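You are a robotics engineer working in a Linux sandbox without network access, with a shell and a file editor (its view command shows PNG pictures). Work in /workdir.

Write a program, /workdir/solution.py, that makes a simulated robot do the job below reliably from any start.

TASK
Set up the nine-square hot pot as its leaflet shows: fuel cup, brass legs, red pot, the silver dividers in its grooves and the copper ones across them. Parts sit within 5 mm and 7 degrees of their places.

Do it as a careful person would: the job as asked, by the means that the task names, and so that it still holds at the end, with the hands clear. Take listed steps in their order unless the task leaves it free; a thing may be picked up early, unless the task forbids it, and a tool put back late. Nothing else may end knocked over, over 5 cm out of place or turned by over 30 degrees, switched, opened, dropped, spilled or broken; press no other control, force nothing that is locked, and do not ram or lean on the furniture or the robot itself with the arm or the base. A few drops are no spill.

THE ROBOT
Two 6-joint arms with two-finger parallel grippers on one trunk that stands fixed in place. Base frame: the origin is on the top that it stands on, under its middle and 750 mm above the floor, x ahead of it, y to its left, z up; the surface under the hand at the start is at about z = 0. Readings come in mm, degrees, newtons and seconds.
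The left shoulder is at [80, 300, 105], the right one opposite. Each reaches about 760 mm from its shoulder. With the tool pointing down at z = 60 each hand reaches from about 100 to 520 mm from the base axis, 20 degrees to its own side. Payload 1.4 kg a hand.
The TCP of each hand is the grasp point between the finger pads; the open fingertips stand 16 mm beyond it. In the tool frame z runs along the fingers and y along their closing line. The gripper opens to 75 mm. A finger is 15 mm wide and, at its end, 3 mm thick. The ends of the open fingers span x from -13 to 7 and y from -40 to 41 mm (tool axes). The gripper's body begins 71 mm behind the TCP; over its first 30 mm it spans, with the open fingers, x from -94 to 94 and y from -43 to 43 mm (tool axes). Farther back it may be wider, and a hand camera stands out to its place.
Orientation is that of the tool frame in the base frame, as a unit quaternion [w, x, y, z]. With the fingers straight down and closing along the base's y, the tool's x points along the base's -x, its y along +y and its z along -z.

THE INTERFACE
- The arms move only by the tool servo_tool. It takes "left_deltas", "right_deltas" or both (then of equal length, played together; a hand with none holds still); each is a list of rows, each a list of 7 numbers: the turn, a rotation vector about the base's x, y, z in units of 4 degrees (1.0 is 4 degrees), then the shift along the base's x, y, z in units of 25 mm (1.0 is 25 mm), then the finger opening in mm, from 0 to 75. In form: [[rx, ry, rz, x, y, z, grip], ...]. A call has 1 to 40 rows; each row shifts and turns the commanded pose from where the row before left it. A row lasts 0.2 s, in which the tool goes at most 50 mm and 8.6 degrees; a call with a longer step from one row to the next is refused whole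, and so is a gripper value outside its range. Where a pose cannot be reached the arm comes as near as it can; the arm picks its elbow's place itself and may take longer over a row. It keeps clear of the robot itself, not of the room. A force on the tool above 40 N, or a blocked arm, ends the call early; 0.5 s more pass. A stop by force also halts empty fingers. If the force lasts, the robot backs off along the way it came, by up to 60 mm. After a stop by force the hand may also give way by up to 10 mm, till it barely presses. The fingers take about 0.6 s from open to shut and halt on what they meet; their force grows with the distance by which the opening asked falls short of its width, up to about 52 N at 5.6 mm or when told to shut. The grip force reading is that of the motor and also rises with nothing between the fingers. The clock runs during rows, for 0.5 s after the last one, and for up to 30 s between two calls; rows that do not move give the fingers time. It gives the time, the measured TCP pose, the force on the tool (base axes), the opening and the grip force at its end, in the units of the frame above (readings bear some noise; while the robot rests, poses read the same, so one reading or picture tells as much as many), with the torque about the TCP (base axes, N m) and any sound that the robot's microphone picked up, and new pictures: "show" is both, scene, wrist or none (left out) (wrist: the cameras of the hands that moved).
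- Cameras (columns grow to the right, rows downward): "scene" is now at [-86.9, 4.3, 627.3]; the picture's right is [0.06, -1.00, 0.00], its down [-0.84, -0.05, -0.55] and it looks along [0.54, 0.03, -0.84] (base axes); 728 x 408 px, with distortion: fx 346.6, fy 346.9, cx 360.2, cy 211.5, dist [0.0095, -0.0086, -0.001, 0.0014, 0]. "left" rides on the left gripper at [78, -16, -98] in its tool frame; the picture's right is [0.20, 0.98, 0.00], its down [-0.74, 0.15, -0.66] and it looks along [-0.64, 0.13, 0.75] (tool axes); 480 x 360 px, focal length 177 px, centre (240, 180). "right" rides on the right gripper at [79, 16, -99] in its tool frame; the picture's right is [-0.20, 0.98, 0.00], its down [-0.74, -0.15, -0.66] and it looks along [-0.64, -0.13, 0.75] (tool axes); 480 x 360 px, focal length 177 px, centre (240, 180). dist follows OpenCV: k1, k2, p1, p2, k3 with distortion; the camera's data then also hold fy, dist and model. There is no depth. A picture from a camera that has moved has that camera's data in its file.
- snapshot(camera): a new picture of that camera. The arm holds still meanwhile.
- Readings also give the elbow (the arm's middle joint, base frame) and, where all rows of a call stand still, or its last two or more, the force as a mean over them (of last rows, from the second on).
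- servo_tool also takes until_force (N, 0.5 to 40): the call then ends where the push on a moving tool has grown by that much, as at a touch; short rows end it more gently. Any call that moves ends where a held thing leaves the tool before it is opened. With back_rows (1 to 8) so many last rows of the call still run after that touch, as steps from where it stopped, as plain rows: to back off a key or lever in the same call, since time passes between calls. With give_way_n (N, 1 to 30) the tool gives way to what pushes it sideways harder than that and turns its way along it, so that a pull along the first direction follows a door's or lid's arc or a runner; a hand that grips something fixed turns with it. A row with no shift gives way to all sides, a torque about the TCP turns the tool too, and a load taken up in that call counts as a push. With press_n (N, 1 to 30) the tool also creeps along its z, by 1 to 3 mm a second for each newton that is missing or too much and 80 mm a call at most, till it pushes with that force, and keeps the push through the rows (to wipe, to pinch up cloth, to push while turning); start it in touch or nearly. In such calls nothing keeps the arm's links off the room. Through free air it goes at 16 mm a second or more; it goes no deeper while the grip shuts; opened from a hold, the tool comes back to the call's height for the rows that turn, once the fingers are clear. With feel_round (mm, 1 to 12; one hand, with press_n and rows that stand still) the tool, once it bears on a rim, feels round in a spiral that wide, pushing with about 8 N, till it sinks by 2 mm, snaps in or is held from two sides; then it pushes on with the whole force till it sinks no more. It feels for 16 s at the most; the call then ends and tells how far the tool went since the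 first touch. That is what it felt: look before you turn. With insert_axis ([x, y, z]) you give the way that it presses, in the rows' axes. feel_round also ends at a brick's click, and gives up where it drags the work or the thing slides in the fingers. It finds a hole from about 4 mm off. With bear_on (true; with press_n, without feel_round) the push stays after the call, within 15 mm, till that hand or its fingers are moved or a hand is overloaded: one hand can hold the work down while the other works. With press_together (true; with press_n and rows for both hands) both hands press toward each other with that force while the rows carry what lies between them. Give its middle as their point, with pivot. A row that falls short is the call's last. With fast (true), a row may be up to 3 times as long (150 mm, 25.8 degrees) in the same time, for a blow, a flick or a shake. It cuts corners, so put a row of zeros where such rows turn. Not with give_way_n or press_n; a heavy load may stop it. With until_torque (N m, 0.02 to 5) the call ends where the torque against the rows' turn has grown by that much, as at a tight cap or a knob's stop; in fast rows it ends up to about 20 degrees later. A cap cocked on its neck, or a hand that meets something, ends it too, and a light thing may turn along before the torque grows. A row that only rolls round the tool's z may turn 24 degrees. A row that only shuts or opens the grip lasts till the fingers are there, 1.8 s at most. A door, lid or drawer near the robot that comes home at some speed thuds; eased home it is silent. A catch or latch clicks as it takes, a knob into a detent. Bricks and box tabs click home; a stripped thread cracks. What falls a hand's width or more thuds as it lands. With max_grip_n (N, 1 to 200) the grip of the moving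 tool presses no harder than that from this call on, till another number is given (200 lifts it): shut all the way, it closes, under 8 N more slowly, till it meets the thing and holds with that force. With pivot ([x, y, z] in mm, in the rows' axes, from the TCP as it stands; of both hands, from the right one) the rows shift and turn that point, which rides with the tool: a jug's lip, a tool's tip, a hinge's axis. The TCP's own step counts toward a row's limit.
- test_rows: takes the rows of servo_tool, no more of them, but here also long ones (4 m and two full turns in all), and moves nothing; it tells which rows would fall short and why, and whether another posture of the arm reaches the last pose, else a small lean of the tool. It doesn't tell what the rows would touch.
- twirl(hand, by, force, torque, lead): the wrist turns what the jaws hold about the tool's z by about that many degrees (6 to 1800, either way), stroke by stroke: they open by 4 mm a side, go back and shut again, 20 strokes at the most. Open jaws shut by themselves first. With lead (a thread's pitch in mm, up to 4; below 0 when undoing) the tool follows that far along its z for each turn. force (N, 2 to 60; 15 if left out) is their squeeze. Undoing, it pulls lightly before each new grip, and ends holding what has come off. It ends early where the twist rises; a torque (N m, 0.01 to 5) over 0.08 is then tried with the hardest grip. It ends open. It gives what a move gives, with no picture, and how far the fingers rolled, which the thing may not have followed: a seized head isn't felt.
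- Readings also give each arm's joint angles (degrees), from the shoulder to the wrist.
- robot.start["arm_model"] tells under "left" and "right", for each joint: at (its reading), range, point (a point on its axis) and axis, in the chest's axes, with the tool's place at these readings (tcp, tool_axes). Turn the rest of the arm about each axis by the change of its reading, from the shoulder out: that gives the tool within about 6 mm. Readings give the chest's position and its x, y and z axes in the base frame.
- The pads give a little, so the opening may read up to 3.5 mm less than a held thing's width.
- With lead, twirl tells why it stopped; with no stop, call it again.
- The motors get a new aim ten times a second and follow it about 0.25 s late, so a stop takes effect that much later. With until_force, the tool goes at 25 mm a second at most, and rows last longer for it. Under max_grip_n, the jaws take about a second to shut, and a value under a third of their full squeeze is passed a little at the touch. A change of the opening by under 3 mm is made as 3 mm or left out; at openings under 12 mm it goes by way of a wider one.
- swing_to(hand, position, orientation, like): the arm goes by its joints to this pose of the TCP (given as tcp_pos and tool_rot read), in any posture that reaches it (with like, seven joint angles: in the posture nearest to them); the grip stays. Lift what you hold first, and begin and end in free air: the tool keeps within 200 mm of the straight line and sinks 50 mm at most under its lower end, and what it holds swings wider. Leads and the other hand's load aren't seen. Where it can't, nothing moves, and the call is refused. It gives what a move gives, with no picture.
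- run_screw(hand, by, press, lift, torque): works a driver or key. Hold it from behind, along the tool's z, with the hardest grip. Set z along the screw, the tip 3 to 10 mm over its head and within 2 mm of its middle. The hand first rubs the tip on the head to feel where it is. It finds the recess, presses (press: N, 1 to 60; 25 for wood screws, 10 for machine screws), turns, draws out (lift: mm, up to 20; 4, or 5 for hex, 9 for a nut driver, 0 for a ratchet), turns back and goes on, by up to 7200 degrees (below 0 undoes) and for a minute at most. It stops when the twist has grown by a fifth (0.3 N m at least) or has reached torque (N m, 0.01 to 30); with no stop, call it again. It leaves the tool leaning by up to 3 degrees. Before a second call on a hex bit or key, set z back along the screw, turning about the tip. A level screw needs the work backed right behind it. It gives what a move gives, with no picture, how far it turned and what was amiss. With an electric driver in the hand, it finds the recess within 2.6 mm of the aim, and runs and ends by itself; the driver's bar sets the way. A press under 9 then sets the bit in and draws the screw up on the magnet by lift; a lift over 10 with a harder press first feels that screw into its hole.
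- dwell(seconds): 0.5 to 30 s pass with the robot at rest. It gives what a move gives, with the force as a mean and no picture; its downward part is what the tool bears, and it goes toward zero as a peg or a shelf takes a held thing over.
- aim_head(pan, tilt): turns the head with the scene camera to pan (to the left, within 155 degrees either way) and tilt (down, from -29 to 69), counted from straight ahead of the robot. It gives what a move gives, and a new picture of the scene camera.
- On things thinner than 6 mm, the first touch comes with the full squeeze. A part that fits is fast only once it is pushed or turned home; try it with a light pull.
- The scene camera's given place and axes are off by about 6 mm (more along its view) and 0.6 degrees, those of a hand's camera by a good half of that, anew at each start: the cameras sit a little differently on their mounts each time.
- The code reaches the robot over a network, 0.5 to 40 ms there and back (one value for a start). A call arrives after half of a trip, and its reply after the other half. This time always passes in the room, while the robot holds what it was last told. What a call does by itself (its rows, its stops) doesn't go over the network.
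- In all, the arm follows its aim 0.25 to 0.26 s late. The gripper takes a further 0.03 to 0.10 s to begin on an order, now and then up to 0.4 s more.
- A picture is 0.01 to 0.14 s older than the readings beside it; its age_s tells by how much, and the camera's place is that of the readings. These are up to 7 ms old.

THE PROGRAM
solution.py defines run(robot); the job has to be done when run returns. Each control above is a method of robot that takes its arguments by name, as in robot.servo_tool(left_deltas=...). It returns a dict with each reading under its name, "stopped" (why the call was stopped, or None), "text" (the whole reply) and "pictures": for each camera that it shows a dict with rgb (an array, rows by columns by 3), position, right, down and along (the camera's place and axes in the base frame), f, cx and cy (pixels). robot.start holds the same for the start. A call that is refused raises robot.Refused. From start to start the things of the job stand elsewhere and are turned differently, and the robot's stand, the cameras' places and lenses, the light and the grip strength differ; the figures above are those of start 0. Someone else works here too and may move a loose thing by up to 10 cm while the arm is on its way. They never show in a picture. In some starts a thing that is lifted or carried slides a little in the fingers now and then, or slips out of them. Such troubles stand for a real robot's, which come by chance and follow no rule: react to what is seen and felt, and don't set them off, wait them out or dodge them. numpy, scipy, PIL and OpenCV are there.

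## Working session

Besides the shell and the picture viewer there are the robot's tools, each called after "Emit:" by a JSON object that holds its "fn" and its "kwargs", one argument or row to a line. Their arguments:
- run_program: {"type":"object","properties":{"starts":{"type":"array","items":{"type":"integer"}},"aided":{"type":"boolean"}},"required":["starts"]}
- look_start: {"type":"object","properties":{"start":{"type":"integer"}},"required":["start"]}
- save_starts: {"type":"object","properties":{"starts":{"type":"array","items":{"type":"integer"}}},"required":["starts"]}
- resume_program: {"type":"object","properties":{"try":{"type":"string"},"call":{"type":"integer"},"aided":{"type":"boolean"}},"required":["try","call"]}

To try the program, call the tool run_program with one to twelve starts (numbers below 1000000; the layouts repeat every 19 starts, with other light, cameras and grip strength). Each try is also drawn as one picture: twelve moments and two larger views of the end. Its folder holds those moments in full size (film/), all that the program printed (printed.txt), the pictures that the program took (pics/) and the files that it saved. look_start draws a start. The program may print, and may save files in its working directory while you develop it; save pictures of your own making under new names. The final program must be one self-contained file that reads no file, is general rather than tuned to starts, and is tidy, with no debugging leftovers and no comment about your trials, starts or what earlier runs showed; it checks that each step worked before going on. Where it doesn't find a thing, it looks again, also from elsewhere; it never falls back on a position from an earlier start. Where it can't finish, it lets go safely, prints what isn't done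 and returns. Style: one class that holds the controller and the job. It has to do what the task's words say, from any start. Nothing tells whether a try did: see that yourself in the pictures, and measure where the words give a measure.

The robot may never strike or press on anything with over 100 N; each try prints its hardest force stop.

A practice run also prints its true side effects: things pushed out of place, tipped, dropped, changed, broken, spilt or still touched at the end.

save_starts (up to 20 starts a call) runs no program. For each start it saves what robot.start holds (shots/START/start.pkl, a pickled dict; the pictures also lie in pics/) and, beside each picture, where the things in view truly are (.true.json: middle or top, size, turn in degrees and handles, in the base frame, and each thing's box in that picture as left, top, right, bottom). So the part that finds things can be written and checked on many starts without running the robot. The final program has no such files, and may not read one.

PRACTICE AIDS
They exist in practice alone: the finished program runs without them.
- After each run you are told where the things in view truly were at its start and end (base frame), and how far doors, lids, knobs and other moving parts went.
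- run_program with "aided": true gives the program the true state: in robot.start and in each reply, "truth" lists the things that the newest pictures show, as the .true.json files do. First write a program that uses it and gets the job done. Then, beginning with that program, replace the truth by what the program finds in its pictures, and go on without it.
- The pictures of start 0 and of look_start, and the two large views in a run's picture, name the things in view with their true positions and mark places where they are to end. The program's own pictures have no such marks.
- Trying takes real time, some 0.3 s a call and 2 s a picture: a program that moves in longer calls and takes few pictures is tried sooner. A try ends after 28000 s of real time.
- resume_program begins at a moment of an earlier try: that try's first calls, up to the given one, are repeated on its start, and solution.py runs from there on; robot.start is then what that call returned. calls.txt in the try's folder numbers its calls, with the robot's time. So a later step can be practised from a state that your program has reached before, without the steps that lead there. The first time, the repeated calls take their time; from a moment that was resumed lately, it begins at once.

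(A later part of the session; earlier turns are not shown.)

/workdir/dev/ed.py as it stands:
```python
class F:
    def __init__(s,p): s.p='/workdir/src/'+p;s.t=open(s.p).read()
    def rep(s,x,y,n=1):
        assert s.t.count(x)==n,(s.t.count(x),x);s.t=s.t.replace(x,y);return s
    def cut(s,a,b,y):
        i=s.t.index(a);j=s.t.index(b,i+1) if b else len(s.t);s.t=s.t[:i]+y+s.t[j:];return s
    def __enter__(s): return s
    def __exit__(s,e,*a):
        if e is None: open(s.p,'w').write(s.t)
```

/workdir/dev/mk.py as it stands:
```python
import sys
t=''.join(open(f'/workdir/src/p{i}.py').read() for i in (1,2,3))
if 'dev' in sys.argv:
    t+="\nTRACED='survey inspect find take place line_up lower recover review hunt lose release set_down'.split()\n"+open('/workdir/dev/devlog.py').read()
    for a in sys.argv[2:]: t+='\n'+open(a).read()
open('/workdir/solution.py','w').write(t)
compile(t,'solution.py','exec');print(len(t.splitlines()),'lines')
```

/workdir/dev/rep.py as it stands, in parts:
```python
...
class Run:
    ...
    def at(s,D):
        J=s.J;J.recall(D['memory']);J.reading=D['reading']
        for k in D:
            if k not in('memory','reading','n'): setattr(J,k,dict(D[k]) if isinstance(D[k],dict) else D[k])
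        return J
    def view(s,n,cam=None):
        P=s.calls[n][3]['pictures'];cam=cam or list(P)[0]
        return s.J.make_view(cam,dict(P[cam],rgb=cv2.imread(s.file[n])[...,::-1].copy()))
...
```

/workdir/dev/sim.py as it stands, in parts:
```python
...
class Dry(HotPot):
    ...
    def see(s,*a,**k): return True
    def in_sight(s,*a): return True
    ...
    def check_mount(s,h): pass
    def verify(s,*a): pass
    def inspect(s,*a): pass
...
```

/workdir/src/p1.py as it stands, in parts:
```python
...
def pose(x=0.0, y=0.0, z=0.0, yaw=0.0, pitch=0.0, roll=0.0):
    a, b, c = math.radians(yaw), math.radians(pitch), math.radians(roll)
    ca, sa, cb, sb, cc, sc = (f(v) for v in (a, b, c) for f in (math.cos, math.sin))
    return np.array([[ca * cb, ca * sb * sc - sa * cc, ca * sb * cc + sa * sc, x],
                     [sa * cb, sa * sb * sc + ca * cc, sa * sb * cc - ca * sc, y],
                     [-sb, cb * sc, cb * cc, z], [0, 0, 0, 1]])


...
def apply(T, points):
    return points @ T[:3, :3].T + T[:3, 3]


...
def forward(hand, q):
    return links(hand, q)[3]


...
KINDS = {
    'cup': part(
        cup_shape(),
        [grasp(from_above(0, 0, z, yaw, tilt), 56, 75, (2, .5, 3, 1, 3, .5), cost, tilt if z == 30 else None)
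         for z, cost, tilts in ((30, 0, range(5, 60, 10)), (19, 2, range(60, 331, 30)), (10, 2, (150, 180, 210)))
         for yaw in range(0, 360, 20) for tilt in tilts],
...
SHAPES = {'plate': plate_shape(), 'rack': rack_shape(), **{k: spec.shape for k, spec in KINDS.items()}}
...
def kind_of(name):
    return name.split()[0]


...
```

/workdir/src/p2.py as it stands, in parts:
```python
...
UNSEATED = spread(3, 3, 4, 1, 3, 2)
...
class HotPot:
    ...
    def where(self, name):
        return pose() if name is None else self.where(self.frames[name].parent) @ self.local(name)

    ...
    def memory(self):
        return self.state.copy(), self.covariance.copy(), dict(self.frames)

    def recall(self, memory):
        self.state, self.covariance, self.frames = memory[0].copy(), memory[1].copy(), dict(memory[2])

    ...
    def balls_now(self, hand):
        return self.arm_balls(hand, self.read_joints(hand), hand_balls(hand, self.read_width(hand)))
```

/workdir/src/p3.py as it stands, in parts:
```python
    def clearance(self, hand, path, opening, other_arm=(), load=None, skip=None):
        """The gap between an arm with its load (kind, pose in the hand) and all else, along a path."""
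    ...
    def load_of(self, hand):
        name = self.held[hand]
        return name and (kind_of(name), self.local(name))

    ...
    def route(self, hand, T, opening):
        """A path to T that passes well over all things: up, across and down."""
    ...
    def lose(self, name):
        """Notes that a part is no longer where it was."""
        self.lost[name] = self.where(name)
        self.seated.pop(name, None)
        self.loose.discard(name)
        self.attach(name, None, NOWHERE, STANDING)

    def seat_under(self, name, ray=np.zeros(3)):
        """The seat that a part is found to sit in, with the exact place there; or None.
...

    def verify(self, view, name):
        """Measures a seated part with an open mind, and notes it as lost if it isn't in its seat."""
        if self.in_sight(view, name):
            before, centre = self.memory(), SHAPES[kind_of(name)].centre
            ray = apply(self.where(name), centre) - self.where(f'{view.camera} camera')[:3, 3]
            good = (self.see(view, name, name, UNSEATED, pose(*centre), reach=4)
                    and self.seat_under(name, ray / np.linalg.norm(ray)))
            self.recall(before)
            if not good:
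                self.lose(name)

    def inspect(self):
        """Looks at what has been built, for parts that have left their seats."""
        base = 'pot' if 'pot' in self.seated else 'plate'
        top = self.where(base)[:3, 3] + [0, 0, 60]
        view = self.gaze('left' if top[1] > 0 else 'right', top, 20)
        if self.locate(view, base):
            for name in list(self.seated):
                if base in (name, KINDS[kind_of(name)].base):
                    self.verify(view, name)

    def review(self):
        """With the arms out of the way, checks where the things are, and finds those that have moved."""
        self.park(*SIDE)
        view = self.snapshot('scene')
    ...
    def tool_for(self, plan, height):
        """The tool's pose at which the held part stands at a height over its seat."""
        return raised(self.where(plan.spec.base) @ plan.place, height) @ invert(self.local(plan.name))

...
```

View /workdir/dev/a.png

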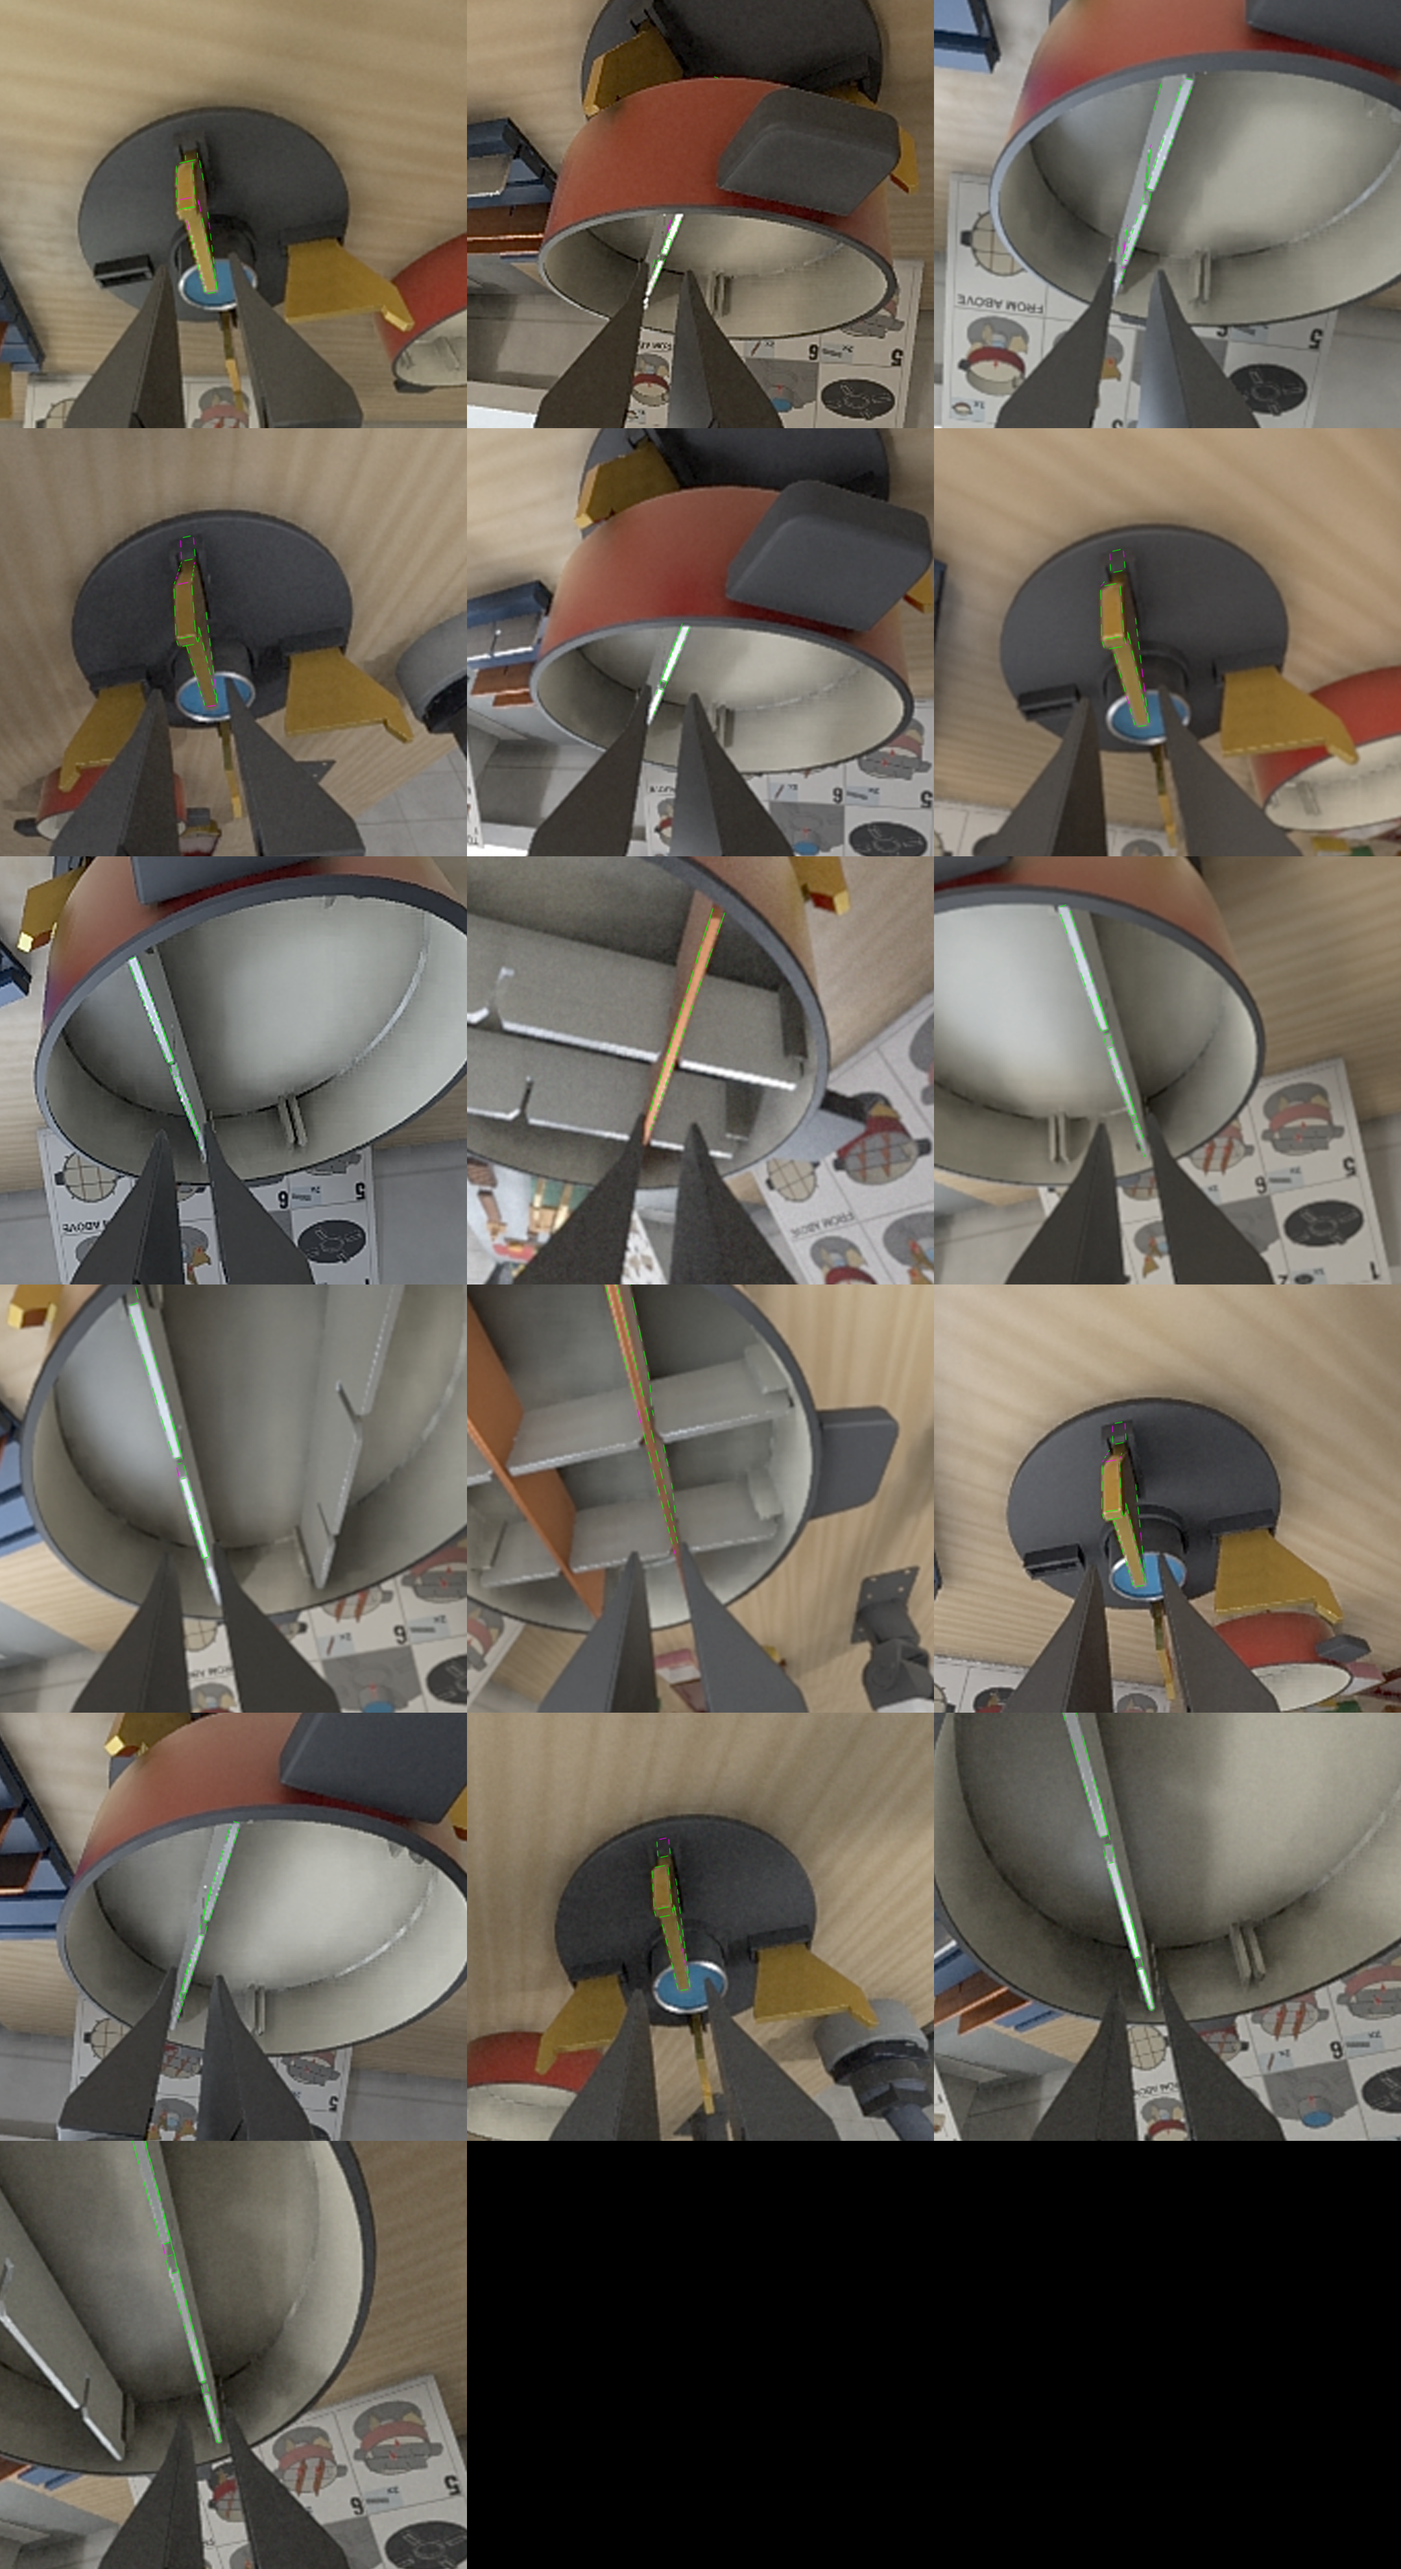

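```bash
cd /workdir/dev; cat > /tmp/e.py <<'EOF'
import sys; sys.path.insert(0,'/workdir/dev')
from ed import F
with F('p3.py') as f:
    f.cut("    def verify(","    def inspect(",'''    def sits(self, view, name):
        """Measures a seated part with an open mind; tells if it is in its seat, as far as it shows."""
        if not self.in_sight(view, name):
            return True
        before, centre = self.memory(), SHAPES[kind_of(name)].centre
        ray = apply(self.where(name), centre) - self.where(f'{view.camera} camera')[:3, 3]
        seat = (self.see(view, name, name, UNSEATED, pose(*centre), reach=4)
                and self.seat_under(name, ray / np.linalg.norm(ray)))
        self.recall(before)
        return bool(seat)

''')
    f.rep("""                if base in (name, KINDS[kind_of(name)].base):
                    self.verify(view, name)
""","""                if base in (name, KINDS[kind_of(name)].base) and not self.sits(view, name):
                    self.lose(name)
""")
    f.rep("""        self.verify(view, name)
        if name in self.lost:
            raise RuntimeError(f'the {name} is not seen in its seat')
        self.see(view, name)
""","""        if self.sits(view, name):
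            self.see(view, name)
        else:
            self.inspect()
""")
EOF
python /tmp/e.py; sed -i 's/    def verify(s,\*a): pass/    def sits(s,*a): return True/' sim.py; cat > /tmp/t.py <<'EOF'
import sys; sys.path.insert(0,'/workdir/dev')
from rep import *
R=Run('012_start23')
e=[e for e in R.log if e['kind']=='place'][-1]; J=R.at(e['before'])
p=Record(**e['a'][0],spec=KINDS['pot'])
T=J.tool_for(p,p.spec.hover+12)
path=J.route('left',T,4); print(J.clearance('left',path,4,J.balls_now('right'),J.load_of('left')).round()); print(np.array([forward('left',q)[:3,3] for q in path[::4]]))
EOF
python /tmp/t.py; grep -n "cup" ../runs/012_start25/trace.txt | sed -n 8,30p | cut -c1-150
```

```text
[ 9.  7.  7.  8. 12. 16. 21. 22. 23. 25. 28. 32. 32. 32. 38. 44. 51. 55. 56. 57. 57. 49. 60. 61. 62. 51. 44. 66. 45. 68. 70. 71. 47. 74. 74. 35. 32. 29. 27.]
[[320.5 348.9  65.7]
 [330.4 350.7 104.4]
 [340.3 352.4 143.1]
 [350.1 354.2 181.7]
 [364.4 319.4 181.6]
 [377.2 268.1 181.7]
 [381.5 212.1 181.9]
 [375.9 153.1 182.2]
 [359.5  92.8 182.7]
 [341.7  86.7 177.9]]
33:     #27 l cup       share 0.77 amount 19.51 surprise 0.34 moved [ 0.  -0.1 -0. ] [-0. -0. -0.]
37:     #29 l cup       share 0.00 amount 0.00 surprise 0.00 moved [0. 0. 0.] [0. 0. 0.]
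41:     #31 l cup       share 0.84 amount 29.93 surprise 0.61 moved [ 0.1  0.1 -0. ] [0. 0. 0.]
46:     #33 s cup       share 0.99 amount 19.27 surprise 0.26 moved [-0. -0. -0.] [0. 0. 0.]
48:#33 t=70 take <cup left>
49:     #35 l cup       share 0.27 amount 58.83 surprise 2.22 moved [-0.6  0.6  0. ] [-0. -0. -0.]
50:     #35 l cup       share 0.32 amount 60.86 surprise 1.61 moved [ -2.1 -12.6   0. ] [-0. -0. -0.]
51:#35 t=83 lose cup
52:#35 ! take: the cup is not where it was
58:     #38 s cup       share 0.96 amount 19.87 surprise 0.06 moved [-0.5 -0.1 -0. ] [0. 0. 0.]
60:#39 t=91 take <cup left>
61:     #41 l cup       share 0.80 amount 59.06 surprise 2.09 moved [-0. -1.  0.] [ 0. -0. -0.]
62:     #45 l cup       share 0.83 amount 61.89 surprise 1.32 moved [-0.2 -0.1  0. ] [ 0. -0. -0.]
63:     #52 l cup       share 0.75 amount 60.21 surprise 1.05 moved [1.5 0.1 0.7] [-0.4 -0.1 -0.1]
64:     #52 l cup       share 0.78 amount 60.27 surprise 0.71 moved [1.5 0.2 0.7] [-0.2 -0.2 -0. ]
65:     #52 l cup       share 0.80 amount 60.35 surprise 0.76 moved [1.7 0.3 0.8] [-0.1 -0.4  0. ]
66:     #52 l cup       share 0.75 amount 60.21 surprise 1.05 moved [1.5 0.1 0.7] [-0.4 -0.1 -0.1]
67:#52 t=118 place <cup left>
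68:#53 t=125 line_up <cup left>
69:     #54 l cup       share 0.79 amount 60.31 surprise 0.31 moved [-0.2 -0.5 -0.1] [-0.4  0.2  0. ]
70:     #54 l cup       share 0.78 amount 60.33 surprise 0.25 moved [-0.2 -0.5 -0.1] [-0.4  0.2  0. ]
71:     #54 l cup       share 0.78 amount 60.33 surprise 0.26 moved [-0.2 -0.5 -0.1] [-0.4  0.2  0. ]
72:     #54 l cup       share 0.78 amount 60.33 surprise 0.31 moved [-0.2 -0.5 -0.1] [-0.4  0.2  0. ]
```

```bash
cd /workdir; python dev/mk.py dev
```

```text
1941 lines
```

Emit:
{"fn": "run_program", "kwargs": {
  "starts": [29,30,31,32,33,34,35,36,37,21,23]
}}

```text
start 29: the program ran to its end; ended at 632 s after 372 calls; force stops 0; side effects: none; picture: runs/013_start29/film.png
truly, at the start (base frame, mm): cast iron stove plate middle [268.0, 62.0, 14.0], turned -88.0 degrees; fuel cup middle [427.0, 123.0, 19.0], turned -75.0 degrees; brass stove leg middle [337.0, -225.0, 54.0], turned -98.0 degrees; brass stove leg middle [349.0, -134.0, 54.0], turned -98.0 degrees; brass stove leg middle [380.0, -231.0, 54.0], turned -98.0 degrees; brass stove leg middle [392.0, -140.0, 54.0], turned -98.0 degrees; red hot pot middle [276.0, 317.0, 32.0], turned -1.0 degrees; silver divider middle [199.0, -160.0, 34.0], turned -98.0 degrees; silver divider middle [234.0, -165.0, 34.0], turned -98.0 degrees; copper divider middle [269.0, -170.0, 34.0], turned -98.0 degrees; copper divider middle [303.0, -174.0, 34.0], turned -98.0 degrees; blue drying rack middle [293.0, -173.0, 11.0], turned -98.0 degrees; square dish middle [337.0, 478.0, 14.0], turned -84.0 degrees; grooved side board middle [340.0, -495.0, 29.0], turned -90.0 degrees; grooved side board middle [292.0, -495.0, 29.0], turned -90.0 degrees;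 green drying rack middle [292.0, -495.0, 1.0], turned -90.0 degrees
truly, at the end (base frame, mm): cast iron stove plate middle [268.0, 62.0, 14.0], turned -88.0 degrees; brass stove leg middle [215.0, 5.0, 58.0], turned -133.0 degrees; brass stove leg middle [212.0, 115.0, 58.0], turned 136.0 degrees; red hot pot middle [266.0, 63.0, 120.0], turned 1.0 degrees; silver divider middle [266.0, 96.0, 118.0], turned 1.0 degrees; silver divider middle [267.0, 30.0, 118.0], turned -179.0 degrees; copper divider middle [299.0, 64.0, 118.0], turned -89.0 degrees; copper divider middle [234.0, 63.0, 118.0], turned -89.0 degrees; grooved side board middle [292.0, -495.0, 29.0], turned -90.0 degrees; end board middle [244.0, -445.0, 24.0], turned -90.0 degrees; grooved side board middle [340.0, -495.0, 29.0], turned -90.0 degrees; end board middle [244.0, -545.0, 24.0], turned -90.0 degrees; small triangular dish middle [207.0, 492.0, 14.0], turned -170.0 degrees; green drying rack middle [292.0, -495.0, 1.0], turned -90.0 degrees; square dish middle [337.0, 478.0, 14.0], turned -84.0 degrees; ribbed drain board middle [127.0, -500.0, -1.0], turned -86.0 degrees
The hot pot is set up.
cpu 48.45482069 calls 372 t 631.7

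start 30: the program ran to its end; ended at 722 s after 423 calls; force stops 0; side effects: none; picture: runs/013_start30/film.png
truly, at the start (base frame, mm): cast iron stove plate middle [262.0, 53.0, 14.0], turned 167.0 degrees; fuel cup middle [449.0, 152.0, 19.0], turned -104.0 degrees; brass stove leg middle [433.0, -260.0, 54.0], turned -93.0 degrees; brass stove leg middle [437.0, -169.0, 54.0], turned -93.0 degrees; brass stove leg middle [476.0, -263.0, 54.0], turned -93.0 degrees; brass stove leg middle [480.0, -171.0, 54.0], turned -93.0 degrees; red hot pot middle [327.0, 309.0, 32.0], turned -3.0 degrees; silver divider middle [290.0, -207.0, 34.0], turned -93.0 degrees; silver divider middle [325.0, -209.0, 34.0], turned -93.0 degrees; copper divider middle [360.0, -210.0, 34.0], turned -93.0 degrees; copper divider middle [395.0, -212.0, 34.0], turned -93.0 degrees; blue drying rack middle [384.0, -212.0, 11.0], turned -93.0 degrees; end board middle [294.0, -445.0, 24.0], turned -90.0 degrees; square dish middle [387.0, 478.0, 14.0], turned -84.0 degrees; grooved side board middle [390.0, -495.0, 29.0], turned -90.0 degrees; grooved side board middle [342.0, -495.0, 29.0], turned -90.0 degrees
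truly, at the end (base frame, mm): cast iron stove plate middle [262.0, 53.0, 14.0], turned 167.0 degrees; brass stove leg middle [197.0, 11.0, 58.0], turned -148.0 degrees; brass stove leg middle [221.0, 118.0, 58.0], turned 122.0 degrees; red hot pot middle [260.0, 53.0, 120.0], turned -12.0 degrees; silver divider middle [267.0, 85.0, 118.0], turned -12.0 degrees; silver divider middle [253.0, 21.0, 118.0], turned -12.0 degrees; copper divider middle [292.0, 47.0, 118.0], turned -101.0 degrees; copper divider middle [228.0, 60.0, 118.0], turned -102.0 degrees; end board middle [294.0, -445.0, 24.0], turned -90.0 degrees; small triangular dish middle [257.0, 492.0, 14.0], turned -170.0 degrees; grooved side board middle [342.0, -495.0, 29.0], turned -90.0 degrees; end board middle [294.0, -545.0, 24.0], turned -90.0 degrees; green drying rack middle [342.0, -495.0, 1.0], turned -90.0 degrees; grooved side board middle [390.0, -495.0, 29.0], turned -90.0 degrees; ribbed drain board middle [177.0, -500.0, -1.0], turned -86.0 degrees; square dish middle [387.0, 478.0, 14.0], turned -84.0 degrees
The hot pot is set up.
cpu 50.753387058 calls 423 t 722.3

start 31: the program ran to its end; ended at 704 s after 389 calls; force stops 0; side effects: none; picture: runs/013_start31/film.png
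truly, at the start (base frame, mm): cast iron stove plate middle [316.0, 29.0, 14.0], turned -107.0 degrees; fuel cup middle [492.0, 123.0, 19.0], turned 88.0 degrees; brass stove leg middle [405.0, -268.0, 54.0], turned -82.0 degrees; brass stove leg middle [392.0, -177.0, 54.0], turned -82.0 degrees; brass stove leg middle [447.0, -262.0, 54.0], turned -82.0 degrees; brass stove leg middle [435.0, -171.0, 54.0], turned -82.0 degrees; red hot pot middle [271.0, 300.0, 32.0], turned -5.0 degrees; silver divider middle [255.0, -242.0, 34.0], turned -82.0 degrees; silver divider middle [290.0, -238.0, 34.0], turned -82.0 degrees; copper divider middle [324.0, -233.0, 34.0], turned -82.0 degrees; copper divider middle [359.0, -228.0, 34.0], turned -82.0 degrees; blue drying rack middle [348.0, -229.0, 11.0], turned -82.0 degrees; end board middle [294.0, -445.0, 24.0], turned -90.0 degrees; square dish middle [387.0, 478.0, 14.0], turned -84.0 degrees; grooved side board middle [390.0, -495.0, 29.0], turned -90.0 degrees; grooved side board middle [342.0, -495.0, 29.0], turned -90.0 degrees
truly, at the end (base frame, mm): cast iron stove plate middle [316.0, 29.0, 14.0], turned -107.0 degrees; brass stove leg middle [248.0, -8.0, 58.0], turned -152.0 degrees; brass stove leg middle [280.0, 97.0, 58.0], turned 118.0 degrees; red hot pot middle [317.0, 28.0, 120.0], turned -13.0 degrees; silver divider middle [310.0, -3.0, 118.0], turned -13.0 degrees; silver divider middle [325.0, 61.0, 118.0], turned -13.0 degrees; copper divider middle [286.0, 37.0, 118.0], turned -103.0 degrees; copper divider middle [350.0, 20.0, 118.0], turned -104.0 degrees; end board middle [294.0, -445.0, 24.0], turned -90.0 degrees; grooved side board middle [342.0, -495.0, 29.0], turned -90.0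 degrees; small triangular dish middle [257.0, 492.0, 14.0], turned -170.0 degrees; end board middle [294.0, -545.0, 24.0], turned -90.0 degrees; green drying rack middle [342.0, -495.0, 1.0], turned -90.0 degrees; grooved side board middle [390.0, -495.0, 29.0], turned -90.0 degrees; ribbed drain board middle [177.0, -500.0, -1.0], turned -86.0 degrees; square dish middle [387.0, 478.0, 14.0], turned -84.0 degrees
The hot pot is set up.
cpu 49.788117156 calls 389 t 704.0

start 32: the program ran to its end; ended at 617 s after 367 calls; force stops 0; side effects: none; picture: runs/013_start32/film.png
truly, at the start (base frame, mm): cast iron stove plate middle [339.0, -68.0, 14.0], turned -89.0 degrees; fuel cup middle [497.0, 65.0, 19.0], turned 90.0 degrees; brass stove leg middle [366.0, -367.0, 54.0], turned -99.0 degrees; brass stove leg middle [381.0, -276.0, 54.0], turned -99.0 degrees; brass stove leg middle [408.0, -374.0, 54.0], turned -99.0 degrees; brass stove leg middle [423.0, -283.0, 54.0], turned -99.0 degrees; red hot pot middle [373.0, 208.0, 32.0], turned -5.0 degrees; silver divider middle [230.0, -297.0, 34.0], turned -99.0 degrees; silver divider middle [265.0, -303.0, 34.0], turned -99.0 degrees; copper divider middle [299.0, -309.0, 34.0], turned -99.0 degrees; copper divider middle [334.0, -315.0, 34.0], turned -99.0 degrees; square dish middle [387.0, 378.0, 14.0], turned -84.0 degrees; blue drying rack middle [323.0, -313.0, 11.0], turned -99.0 degrees; small triangular dish middle [497.0, 430.0, 14.0], turned -82.0 degrees; small triangular dish middle [257.0, 392.0, 14.0], turned -170.0 degrees; end board middle [294.0, -545.0, 24.0], turned -90.0 degrees
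truly, at the end (base frame, mm): cast iron stove plate middle [339.0, -68.0, 14.0], turned -89.0 degrees; brass stove leg middle [283.0, -14.0, 58.0], turned 136.0 degrees; brass stove leg middle [286.0, -123.0, 58.0], turned -133.0 degrees; red hot pot middle [338.0, -68.0, 120.0], turned -88.0 degrees; silver divider middle [305.0, -69.0, 118.0], turned -88.0 degrees; silver divider middle [371.0, -67.0, 118.0], turned -88.0 degrees; copper divider middle [337.0, -35.0, 118.0], turned -178.0 degrees; copper divider middle [338.0, -101.0, 118.0], turned -178.0 degrees; end board middle [294.0, -545.0, 24.0], turned -90.0 degrees; small triangular dish middle [257.0, 392.0, 14.0], turned -170.0 degrees; lacquer tray middle [317.0, 565.0, 9.0], turned -90.0 degrees; grooved side board middle [342.0, -595.0, 29.0], turned -90.0 degrees; square dish middle [387.0, 378.0, 14.0], turned -84.0 degrees; green drying rack middle [342.0, -595.0, 1.0], turned -90.0 degrees; end board middle [294.0, -645.0, 24.0], turned -90.0 degrees; grooved side board middle [390.0, -595.0, 29.0], turned -90.0 degrees
The hot pot is set up.
cpu 46.538738724 calls 367 t 617.0

start 33: the program ran to its end; ended at 631 s after 362 calls; force stops 0; side effects: none; picture: runs/013_start33/film.png
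truly, at the start (base frame, mm): cast iron stove plate middle [226.0, 35.0, 14.0], turned -160.0 degrees; fuel cup middle [472.0, 119.0, 19.0], turned 60.0 degrees; brass stove leg middle [348.0, -284.0, 54.0], turned -99.0 degrees; brass stove leg middle [362.0, -193.0, 54.0], turned -99.0 degrees; brass stove leg middle [390.0, -290.0, 54.0], turned -99.0 degrees; brass stove leg middle [405.0, -200.0, 54.0], turned -99.0 degrees; red hot pot middle [344.0, 296.0, 32.0], turned 1.0 degrees; silver divider middle [212.0, -215.0, 34.0], turned -99.0 degrees; silver divider middle [246.0, -221.0, 34.0], turned -99.0 degrees; copper divider middle [281.0, -226.0, 34.0], turned -99.0 degrees; copper divider middle [316.0, -232.0, 34.0], turned -99.0 degrees; blue drying rack middle [305.0, -230.0, 11.0], turned -99.0 degrees; end board middle [294.0, -445.0, 24.0], turned -90.0 degrees; square dish middle [387.0, 478.0, 14.0], turned -84.0 degrees; grooved side board middle [390.0, -495.0, 29.0], turned -90.0 degrees; grooved side board middle [342.0, -495.0, 29.0], turned -90.0 degrees
truly, at the end (base frame, mm): cast iron stove plate middle [226.0, 35.0, 14.0], turned -160.0 degrees; brass stove leg middle [258.0, 104.0, 58.0], turned 64.0 degrees; brass stove leg middle [192.0, -35.0, 58.0], turned -116.0 degrees; brass stove leg middle [156.0, 68.0, 58.0], turned 154.0 degrees; red hot pot middle [225.0, 33.0, 120.0], turned -71.0 degrees; silver divider middle [194.0, 23.0, 118.0], turned -70.0 degrees; silver divider middle [256.0, 45.0, 118.0], turned -70.0 degrees; copper divider middle [237.0, 3.0, 118.0], turned -161.0 degrees; copper divider middle [214.0, 66.0, 118.0], turned -161.0 degrees; end board middle [294.0, -445.0, 24.0], turned -90.0 degrees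; grooved side board middle [342.0, -495.0, 29.0], turned -90.0 degrees; small triangular dish middle [257.0, 492.0, 14.0], turned -170.0 degrees; end board middle [294.0, -545.0, 24.0], turned -90.0 degrees; green drying rack middle [342.0, -495.0, 1.0], turned -90.0 degrees; grooved side board middle [390.0, -495.0, 29.0], turned -90.0 degrees; ribbed drain board middle [177.0, -500.0, -1.0], turned -86.0 degrees
The hot pot is set up.
cpu 46.465448838 calls 362 t 630.8

start 34: the program ran to its end; ended at 838 s after 445 calls; force stops 0; side effects: none; picture: runs/013_start34/film.png
truly, at the start (base frame, mm): cast iron stove plate middle [298.0, -29.0, 14.0], turned -103.0 degrees; fuel cup middle [483.0, 30.0, 19.0], turned 163.0 degrees; brass stove leg middle [426.0, -341.0, 54.0], turned -90.0 degrees; brass stove leg middle [426.0, -249.0, 54.0], turned -90.0 degrees; brass stove leg middle [469.0, -341.0, 54.0], turned -90.0 degrees; brass stove leg middle [469.0, -249.0, 54.0], turned -90.0 degrees; red hot pot middle [330.0, 259.0, 32.0], turned -5.0 degrees; silver divider middle [281.0, -295.0, 34.0], turned -90.0 degrees; silver divider middle [316.0, -295.0, 34.0], turned -90.0 degrees; copper divider middle [351.0, -295.0, 34.0], turned -90.0 degrees; copper divider middle [386.0, -295.0, 34.0], turned -90.0 degrees; blue drying rack middle [375.0, -295.0, 11.0], turned -90.0 degrees; square dish middle [387.0, 428.0, 14.0], turned -84.0 degrees; small triangular dish middle [497.0, 480.0, 14.0], turned -82.0 degrees; small triangular dish middle [257.0, 442.0, 14.0], turned -170.0 degrees; end board middle [294.0, -495.0, 24.0], turned -90.0 degrees
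truly, at the end (base frame, mm): cast iron stove plate middle [298.0, -29.0, 14.0], turned -103.0 degrees; brass stove leg middle [257.0, 37.0, 58.0], turned 121.0 degrees; brass stove leg middle [233.0, -70.0, 58.0], turned -148.0 degrees; red hot pot middle [298.0, -30.0, 120.0], turned -13.0 degrees; silver divider middle [304.0, 2.0, 118.0], turned -13.0 degrees; silver divider middle [289.0, -62.0, 118.0], turned 167.0 degrees; copper divider middle [329.0, -37.0, 118.0], turned 77.0 degrees; copper divider middle [265.0, -22.0, 118.0], turned -103.0 degrees; end board middle [294.0, -495.0, 24.0], turned -90.0 degrees; small triangular dish middle [257.0, 442.0, 14.0], turned -170.0 degrees; grooved side board middle [342.0, -545.0, 29.0], turned -90.0 degrees; end board middle [294.0, -595.0, 24.0], turned -90.0 degrees; green drying rack middle [342.0, -545.0, 1.0], turned -90.0 degrees; grooved side board middle [390.0, -545.0, 29.0], turned -90.0 degrees; ribbed drain board middle [177.0, -550.0, -1.0], turned -86.0 degrees; square dish middle [387.0, 428.0, 14.0], turned -84.0 degrees
   #44 STOPPED stopped in row 7 (left hand): the held thing left the tool; the commanded pose is now the measured one
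Trouble: the left arm stopped short: stopped in row 7 (left hand): the held thing left the tool; the commanded pose is now the measured one.
   #349 STOPPED stopped in row 8 (right hand): the held thing left the tool; the commanded pose is now the measured one
Trouble: the right arm stopped short: stopped in row 8 (right hand): the held thing left the tool; the commanded pose is now the measured one.
!! found copper 1 at [ 354. -297.   34.] tilt 4 true None tilt None  cpu 78
The hot pot is set up.
cpu 137.9159915 calls 445 t 837.6

start 35: the program ran to its end; ended at 671 s after 380 calls; force stops 0; side effects: none; picture: runs/013_start35/film.png
truly, at the start (base frame, mm): cast iron stove plate middle [256.0, 40.0, 14.0], turned 173.0 degrees; fuel cup middle [495.0, 188.0, 19.0], turned 92.0 degrees; brass stove leg middle [363.0, -288.0, 54.0], turned -93.0 degrees; brass stove leg middle [367.0, -196.0, 54.0], turned -93.0 degrees; brass stove leg middle [406.0, -290.0, 54.0], turned -93.0 degrees; brass stove leg middle [410.0, -198.0, 54.0], turned -93.0 degrees; red hot pot middle [307.0, 310.0, 32.0], turned -5.0 degrees; silver divider middle [220.0, -234.0, 34.0], turned -93.0 degrees; silver divider middle [255.0, -236.0, 34.0], turned -93.0 degrees; copper divider middle [290.0, -237.0, 34.0], turned -93.0 degrees; copper divider middle [325.0, -239.0, 34.0], turned -93.0 degrees; blue drying rack middle [314.0, -239.0, 11.0], turned -93.0 degrees; end board middle [294.0, -445.0, 24.0], turned -90.0 degrees; square dish middle [387.0, 478.0, 14.0], turned -84.0 degrees; grooved side board middle [390.0, -495.0, 29.0], turned -90.0 degrees; grooved side board middle [342.0, -495.0, 29.0], turned -90.0 degrees
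truly, at the end (base frame, mm): cast iron stove plate middle [256.0, 40.0, 14.0], turned 173.0 degrees; brass stove leg middle [195.0, -7.0, 58.0], turned -142.0 degrees; brass stove leg middle [208.0, 101.0, 58.0], turned 127.0 degrees; red hot pot middle [254.0, 41.0, 120.0], turned -8.0 degrees; silver divider middle [258.0, 74.0, 118.0], turned -8.0 degrees; silver divider middle [249.0, 9.0, 118.0], turned -8.0 degrees; copper divider middle [221.0, 45.0, 118.0], turned -98.0 degrees; copper divider middle [287.0, 37.0, 118.0], turned -98.0 degrees; end board middle [294.0, -445.0, 24.0], turned -90.0 degrees; small triangular dish middle [257.0, 492.0, 14.0], turned -170.0 degrees; grooved side board middle [342.0, -495.0, 29.0], turned -90.0 degrees; end board middle [294.0, -545.0, 24.0], turned -90.0 degrees; green drying rack middle [342.0, -495.0, 1.0], turned -90.0 degrees; grooved side board middle [390.0, -495.0, 29.0], turned -90.0 degrees; ribbed drain board middle [177.0, -500.0, -1.0], turned -86.0 degrees; square dish middle [387.0, 478.0, 14.0], turned -84.0 degrees
The hot pot is set up.
cpu 48.374857946 calls 380 t 671.5

start 36: the program ran to its end; ended at 673 s after 388 calls; force stops 0; side effects: none; picture: runs/013_start36/film.png
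truly, at the start (base frame, mm): cast iron stove plate middle [239.0, 41.0, 14.0], turned 73.0 degrees; fuel cup middle [439.0, 116.0, 19.0], turned -77.0 degrees; brass stove leg middle [346.0, -284.0, 54.0], turned -91.0 degrees; brass stove leg middle [349.0, -192.0, 54.0], turned -91.0 degrees; brass stove leg middle [389.0, -285.0, 54.0], turned -91.0 degrees; brass stove leg middle [392.0, -193.0, 54.0], turned -91.0 degrees; red hot pot middle [320.0, 291.0, 32.0], turned -2.0 degrees; silver divider middle [203.0, -234.0, 34.0], turned -91.0 degrees; silver divider middle [238.0, -235.0, 34.0], turned -91.0 degrees; copper divider middle [273.0, -236.0, 34.0], turned -91.0 degrees; copper divider middle [308.0, -236.0, 34.0], turned -91.0 degrees; blue drying rack middle [297.0, -236.0, 11.0], turned -91.0 degrees; end board middle [294.0, -445.0, 24.0], turned -90.0 degrees; square dish middle [387.0, 478.0, 14.0], turned -84.0 degrees; grooved side board middle [390.0, -495.0, 29.0], turned -90.0 degrees; grooved side board middle [342.0, -495.0, 29.0], turned -90.0 degrees
truly, at the end (base frame, mm): cast iron stove plate middle [239.0, 41.0, 14.0], turned 73.0 degrees; brass stove leg middle [203.0, 109.0, 58.0], turned 118.0 degrees; brass stove leg middle [171.0, 5.0, 58.0], turned -152.0 degrees; red hot pot middle [237.0, 41.0, 120.0], turned -17.0 degrees; silver divider middle [246.0, 74.0, 118.0], turned -17.0 degrees; silver divider middle [228.0, 10.0, 118.0], turned -17.0 degrees; copper divider middle [206.0, 51.0, 118.0], turned -107.0 degrees; copper divider middle [269.0, 32.0, 118.0], turned -107.0 degrees; end board middle [294.0, -445.0, 24.0], turned -90.0 degrees; small triangular dish middle [257.0, 492.0, 14.0], turned -170.0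 degrees; grooved side board middle [342.0, -495.0, 29.0], turned -90.0 degrees; end board middle [294.0, -545.0, 24.0], turned -90.0 degrees; green drying rack middle [342.0, -495.0, 1.0], turned -90.0 degrees; grooved side board middle [390.0, -495.0, 29.0], turned -90.0 degrees; ribbed drain board middle [177.0, -500.0, -1.0], turned -86.0 degrees; square dish middle [387.0, 478.0, 14.0], turned -84.0 degrees
The hot pot is set up.
cpu 49.019960797 calls 388 t 672.7

start 37: the program ran to its end; ended at 680 s after 386 calls; force stops 0; side effects: none; picture: runs/013_start37/film.png
truly, at the start (base frame, mm): cast iron stove plate middle [280.0, 31.0, 14.0], turned 158.0 degrees; fuel cup middle [481.0, 87.0, 19.0], turned 73.0 degrees; brass stove leg middle [431.0, -271.0, 54.0], turned -82.0 degrees; brass stove leg middle [419.0, -179.0, 54.0], turned -82.0 degrees; brass stove leg middle [473.0, -265.0, 54.0], turned -82.0 degrees; brass stove leg middle [461.0, -174.0, 54.0], turned -82.0 degrees; red hot pot middle [339.0, 317.0, 32.0], turned 2.0 degrees; silver divider middle [281.0, -244.0, 34.0], turned -82.0 degrees; silver divider middle [316.0, -239.0, 34.0], turned -82.0 degrees; copper divider middle [350.0, -235.0, 34.0], turned -82.0 degrees; copper divider middle [385.0, -230.0, 34.0], turned -82.0 degrees; blue drying rack middle [374.0, -232.0, 11.0], turned -82.0 degrees; end board middle [294.0, -445.0, 24.0], turned -90.0 degrees; square dish middle [387.0, 478.0, 14.0], turned -84.0 degrees; grooved side board middle [390.0, -495.0, 29.0], turned -90.0 degrees; grooved side board middle [342.0, -495.0, 29.0], turned -90.0 degrees
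truly, at the end (base frame, mm): cast iron stove plate middle [280.0, 31.0, 14.0], turned 158.0 degrees; brass stove leg middle [209.0, 0.0, 58.0], turned -157.0 degrees; brass stove leg middle [250.0, 102.0, 58.0], turned 113.0 degrees; red hot pot middle [281.0, 29.0, 120.0], turned -22.0 degrees; silver divider middle [293.0, 60.0, 118.0], turned -21.0 degrees; silver divider middle [269.0, -1.0, 118.0], turned -21.0 degrees; copper divider middle [250.0, 42.0, 118.0], turned -111.0 degrees; copper divider middle [312.0, 18.0, 118.0], turned 68.0 degrees; end board middle [294.0, -445.0, 24.0], turned -90.0 degrees; grooved side board middle [342.0, -495.0, 29.0], turned -90.0 degrees; small triangular dish middle [257.0, 492.0, 14.0], turned -170.0 degrees; end board middle [294.0, -545.0, 24.0], turned -90.0 degrees; green drying rack middle [342.0, -495.0, 1.0], turned -90.0 degrees; grooved side board middle [390.0, -495.0, 29.0], turned -90.0 degrees; ribbed drain board middle [177.0, -500.0, -1.0], turned -86.0 degrees; square dish middle [387.0, 478.0, 14.0], turned -84.0 degrees
The hot pot is set up.
cpu 49.803803563 calls 386 t 679.8

start 21: the program ran to its end; ended at 1306 s after 855 calls; force stops 5, the hardest at 44 N; side effects: none; picture: runs/013_start21/film.png
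truly, at the start (base frame, mm): cast iron stove plate middle [236.0, 2.0, 14.0], turned -179.0 degrees; fuel cup middle [464.0, 25.0, 19.0], turned -43.0 degrees; brass stove leg middle [462.0, -273.0, 54.0], turned -86.0 degrees; brass stove leg middle [455.0, -181.0, 54.0], turned -86.0 degrees; brass stove leg middle [505.0, -269.0, 54.0], turned -86.0 degrees; brass stove leg middle [498.0, -178.0, 54.0], turned -86.0 degrees; red hot pot middle [265.0, 236.0, 32.0], turned 1.0 degrees; silver divider middle [314.0, -238.0, 34.0], turned -86.0 degrees; silver divider middle [349.0, -235.0, 34.0], turned -86.0 degrees; copper divider middle [384.0, -232.0, 34.0], turned -86.0 degrees; copper divider middle [418.0, -230.0, 34.0], turned -86.0 degrees; blue drying rack middle [407.0, -230.0, 11.0], turned -86.0 degrees; end board middle [294.0, -445.0, 24.0], turned -90.0 degrees; square dish middle [387.0, 478.0, 14.0], turned -84.0 degrees; grooved side board middle [390.0, -495.0, 29.0], turned -90.0 degrees; grooved side board middle [342.0, -495.0, 29.0], turned -90.0 degrees
truly, at the end (base frame, mm): cast iron stove plate middle [237.0, 2.0, 14.0], turned -179.0 degrees; fuel cup middle [237.0, 3.0, 31.0], turned 169.0 degrees; brass stove leg middle [290.0, 58.0, 58.0], turned 46.0 degrees; brass stove leg middle [181.0, 56.0, 58.0], turned 135.0 degrees; brass stove leg middle [167.0, -171.0, 46.0], turned -133.0 degrees; brass stove leg middle [287.0, -118.0, 14.0], turned -79.0 degrees; red hot pot middle [265.0, 236.0, 32.0], turned 1.0 degrees; silver divider middle [314.0, -244.0, 34.0], turned -85.0 degrees; silver divider middle [349.0, -235.0, 34.0], turned -85.0 degrees; copper divider middle [384.0, -233.0, 34.0], turned -85.0 degrees;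 copper divider middle [419.0, -230.0, 34.0], turned -85.0 degrees; end board middle [294.0, -445.0, 24.0], turned -90.0 degrees; grooved side board middle [342.0, -495.0, 29.0], turned -90.0 degrees; small triangular dish middle [257.0, 492.0, 14.0], turned -170.0 degrees; end board middle [294.0, -545.0, 24.0], turned -90.0 degrees; green drying rack middle [342.0, -495.0, 1.0], turned -90.0 degrees
he tool passed its limit at 40 N (the readings are from after the stop); the commanded pose is now the measured one
Trouble: the right arm stopped short: stopped in row 6 (right hand): the force on the tool passed its limit at 40 N (the readings are from after the stop); the commanded pose is now the measured one.
   #424 STOPPED stopped in row 7 (right hand): the force on the tool passed its limit at 41 N (the readings are from after the stop); the commanded pose is now the measured one
Trouble: the right arm stopped short: stopped in row 7 (right hand): the force on the tool passed its limit at 41 N (the readings are from after the stop); the commanded pose is now the measured one.
   #451 STOPPED stopped in row 6 (right hand): the force on the tool passed its limit at 43 N (the readings are from after the stop); the commanded pose is now the measured one
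Trouble: the right arm stopped short: stopped in row 6 (right hand): the force on the tool passed its limit at 43 N (the readings are from after the stop); the commanded pose is now the measured one.
Trouble: the leg 3 does not go in.
   #554 STOPPED stopped in row 6 (right hand): the force on the tool passed its limit at 41 N (the readings are from after the stop); the commanded pose is now the measured one
Trouble: the right arm stopped short: stopped in row 6 (right hand): the force on the tool passed its limit at 41 N (the readings are from after the stop); the commanded pose is now the measured one.
Trouble: the leg 3 does not go in.
   #655 STOPPED stopped in row 4 (right hand): the force on the tool passed its limit at 44 N (the readings are from after the stop); the commanded pose is now the measured one
Trouble: the right arm stopped short: stopped in row 4 (right hand): the force on the tool passed its limit at 44 N (the readings are from after the stop); the commanded pose is now the measured one.
Trouble: the leg 3 does not go in.
Trouble: the leg 3 is not seen in the hand.
Trouble: the leg 3 is not seen in the hand.
   #747 STOPPED stopped in row 21 (right hand): the held thing left the tool; the commanded pose is now the measured one
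Trouble: the right arm stopped short: stopped in row 21 (right hand): the held thing left the tool; the commanded pose is now the measured one.
!! found leg 3 at [ 284. -120.   16.] tilt 84 true None tilt None  cpu 52
Trouble: the leg 4 does not go in.
Not in place: pot, silver 1, silver 2, copper 1, copper 2, leg 3, leg 4
cpu 116.362089298 calls 855 t 1305.8

start 23: the program ran to its end; ended at 776 s after 457 calls; force stops 0; side effects: none; picture: runs/013_start23/film.png
truly, at the start (base frame, mm): cast iron stove plate middle [261.0, 30.0, 14.0], turned 173.0 degrees; fuel cup middle [448.0, 83.0, 19.0], turned 91.0 degrees; brass stove leg middle [395.0, -257.0, 54.0], turned -93.0 degrees; brass stove leg middle [400.0, -165.0, 54.0], turned -93.0 degrees; brass stove leg middle [438.0, -259.0, 54.0], turned -93.0 degrees; brass stove leg middle [443.0, -167.0, 54.0], turned -93.0 degrees; red hot pot middle [258.0, 268.0, 32.0], turned -180.0 degrees; silver divider middle [252.0, -203.0, 34.0], turned -93.0 degrees; silver divider middle [287.0, -205.0, 34.0], turned -93.0 degrees; copper divider middle [322.0, -207.0, 34.0], turned -93.0 degrees; copper divider middle [357.0, -209.0, 34.0], turned -93.0 degrees; blue drying rack middle [346.0, -208.0, 11.0], turned -93.0 degrees; end board middle [294.0, -445.0, 24.0], turned -90.0 degrees; square dish middle [387.0, 478.0, 14.0], turned -84.0 degrees; grooved side board middle [390.0, -495.0, 29.0], turned -90.0 degrees; grooved side board middle [342.0, -495.0, 29.0], turned -90.0 degrees
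truly, at the end (base frame, mm): cast iron stove plate middle [261.0, 30.0, 14.0], turned 173.0 degrees; brass stove leg middle [200.0, -18.0, 58.0], turned -142.0 degrees; brass stove leg middle [214.0, 91.0, 58.0], turned 128.0 degrees; red hot pot middle [262.0, 32.0, 120.0], turned 173.0 degrees; silver divider middle [260.0, -1.0, 118.0], turned 173.0 degrees; silver divider middle [267.0, 64.0, 118.0], turned -7.0 degrees; copper divider middle [296.0, 28.0, 118.0], turned -97.0 degrees; copper divider middle [231.0, 35.0, 118.0], turned -97.0 degrees; end board middle [294.0, -445.0, 24.0], turned -90.0 degrees; small triangular dish middle [257.0, 492.0, 14.0], turned -170.0 degrees; grooved side board middle [342.0, -495.0, 29.0], turned -90.0 degrees; end board middle [294.0, -545.0, 24.0], turned -90.0 degrees; green drying rack middle [342.0, -495.0, 1.0], turned -90.0 degrees; grooved side board middle [390.0, -495.0, 29.0], turned -90.0 degrees; ribbed drain board middle [177.0, -500.0, -1.0], turned -86.0 degrees; square dish middle [387.0, 478.0, 14.0], turned -84.0 degrees
The hot pot is set up.
cpu 53.235103604 calls 457 t 776.4
```

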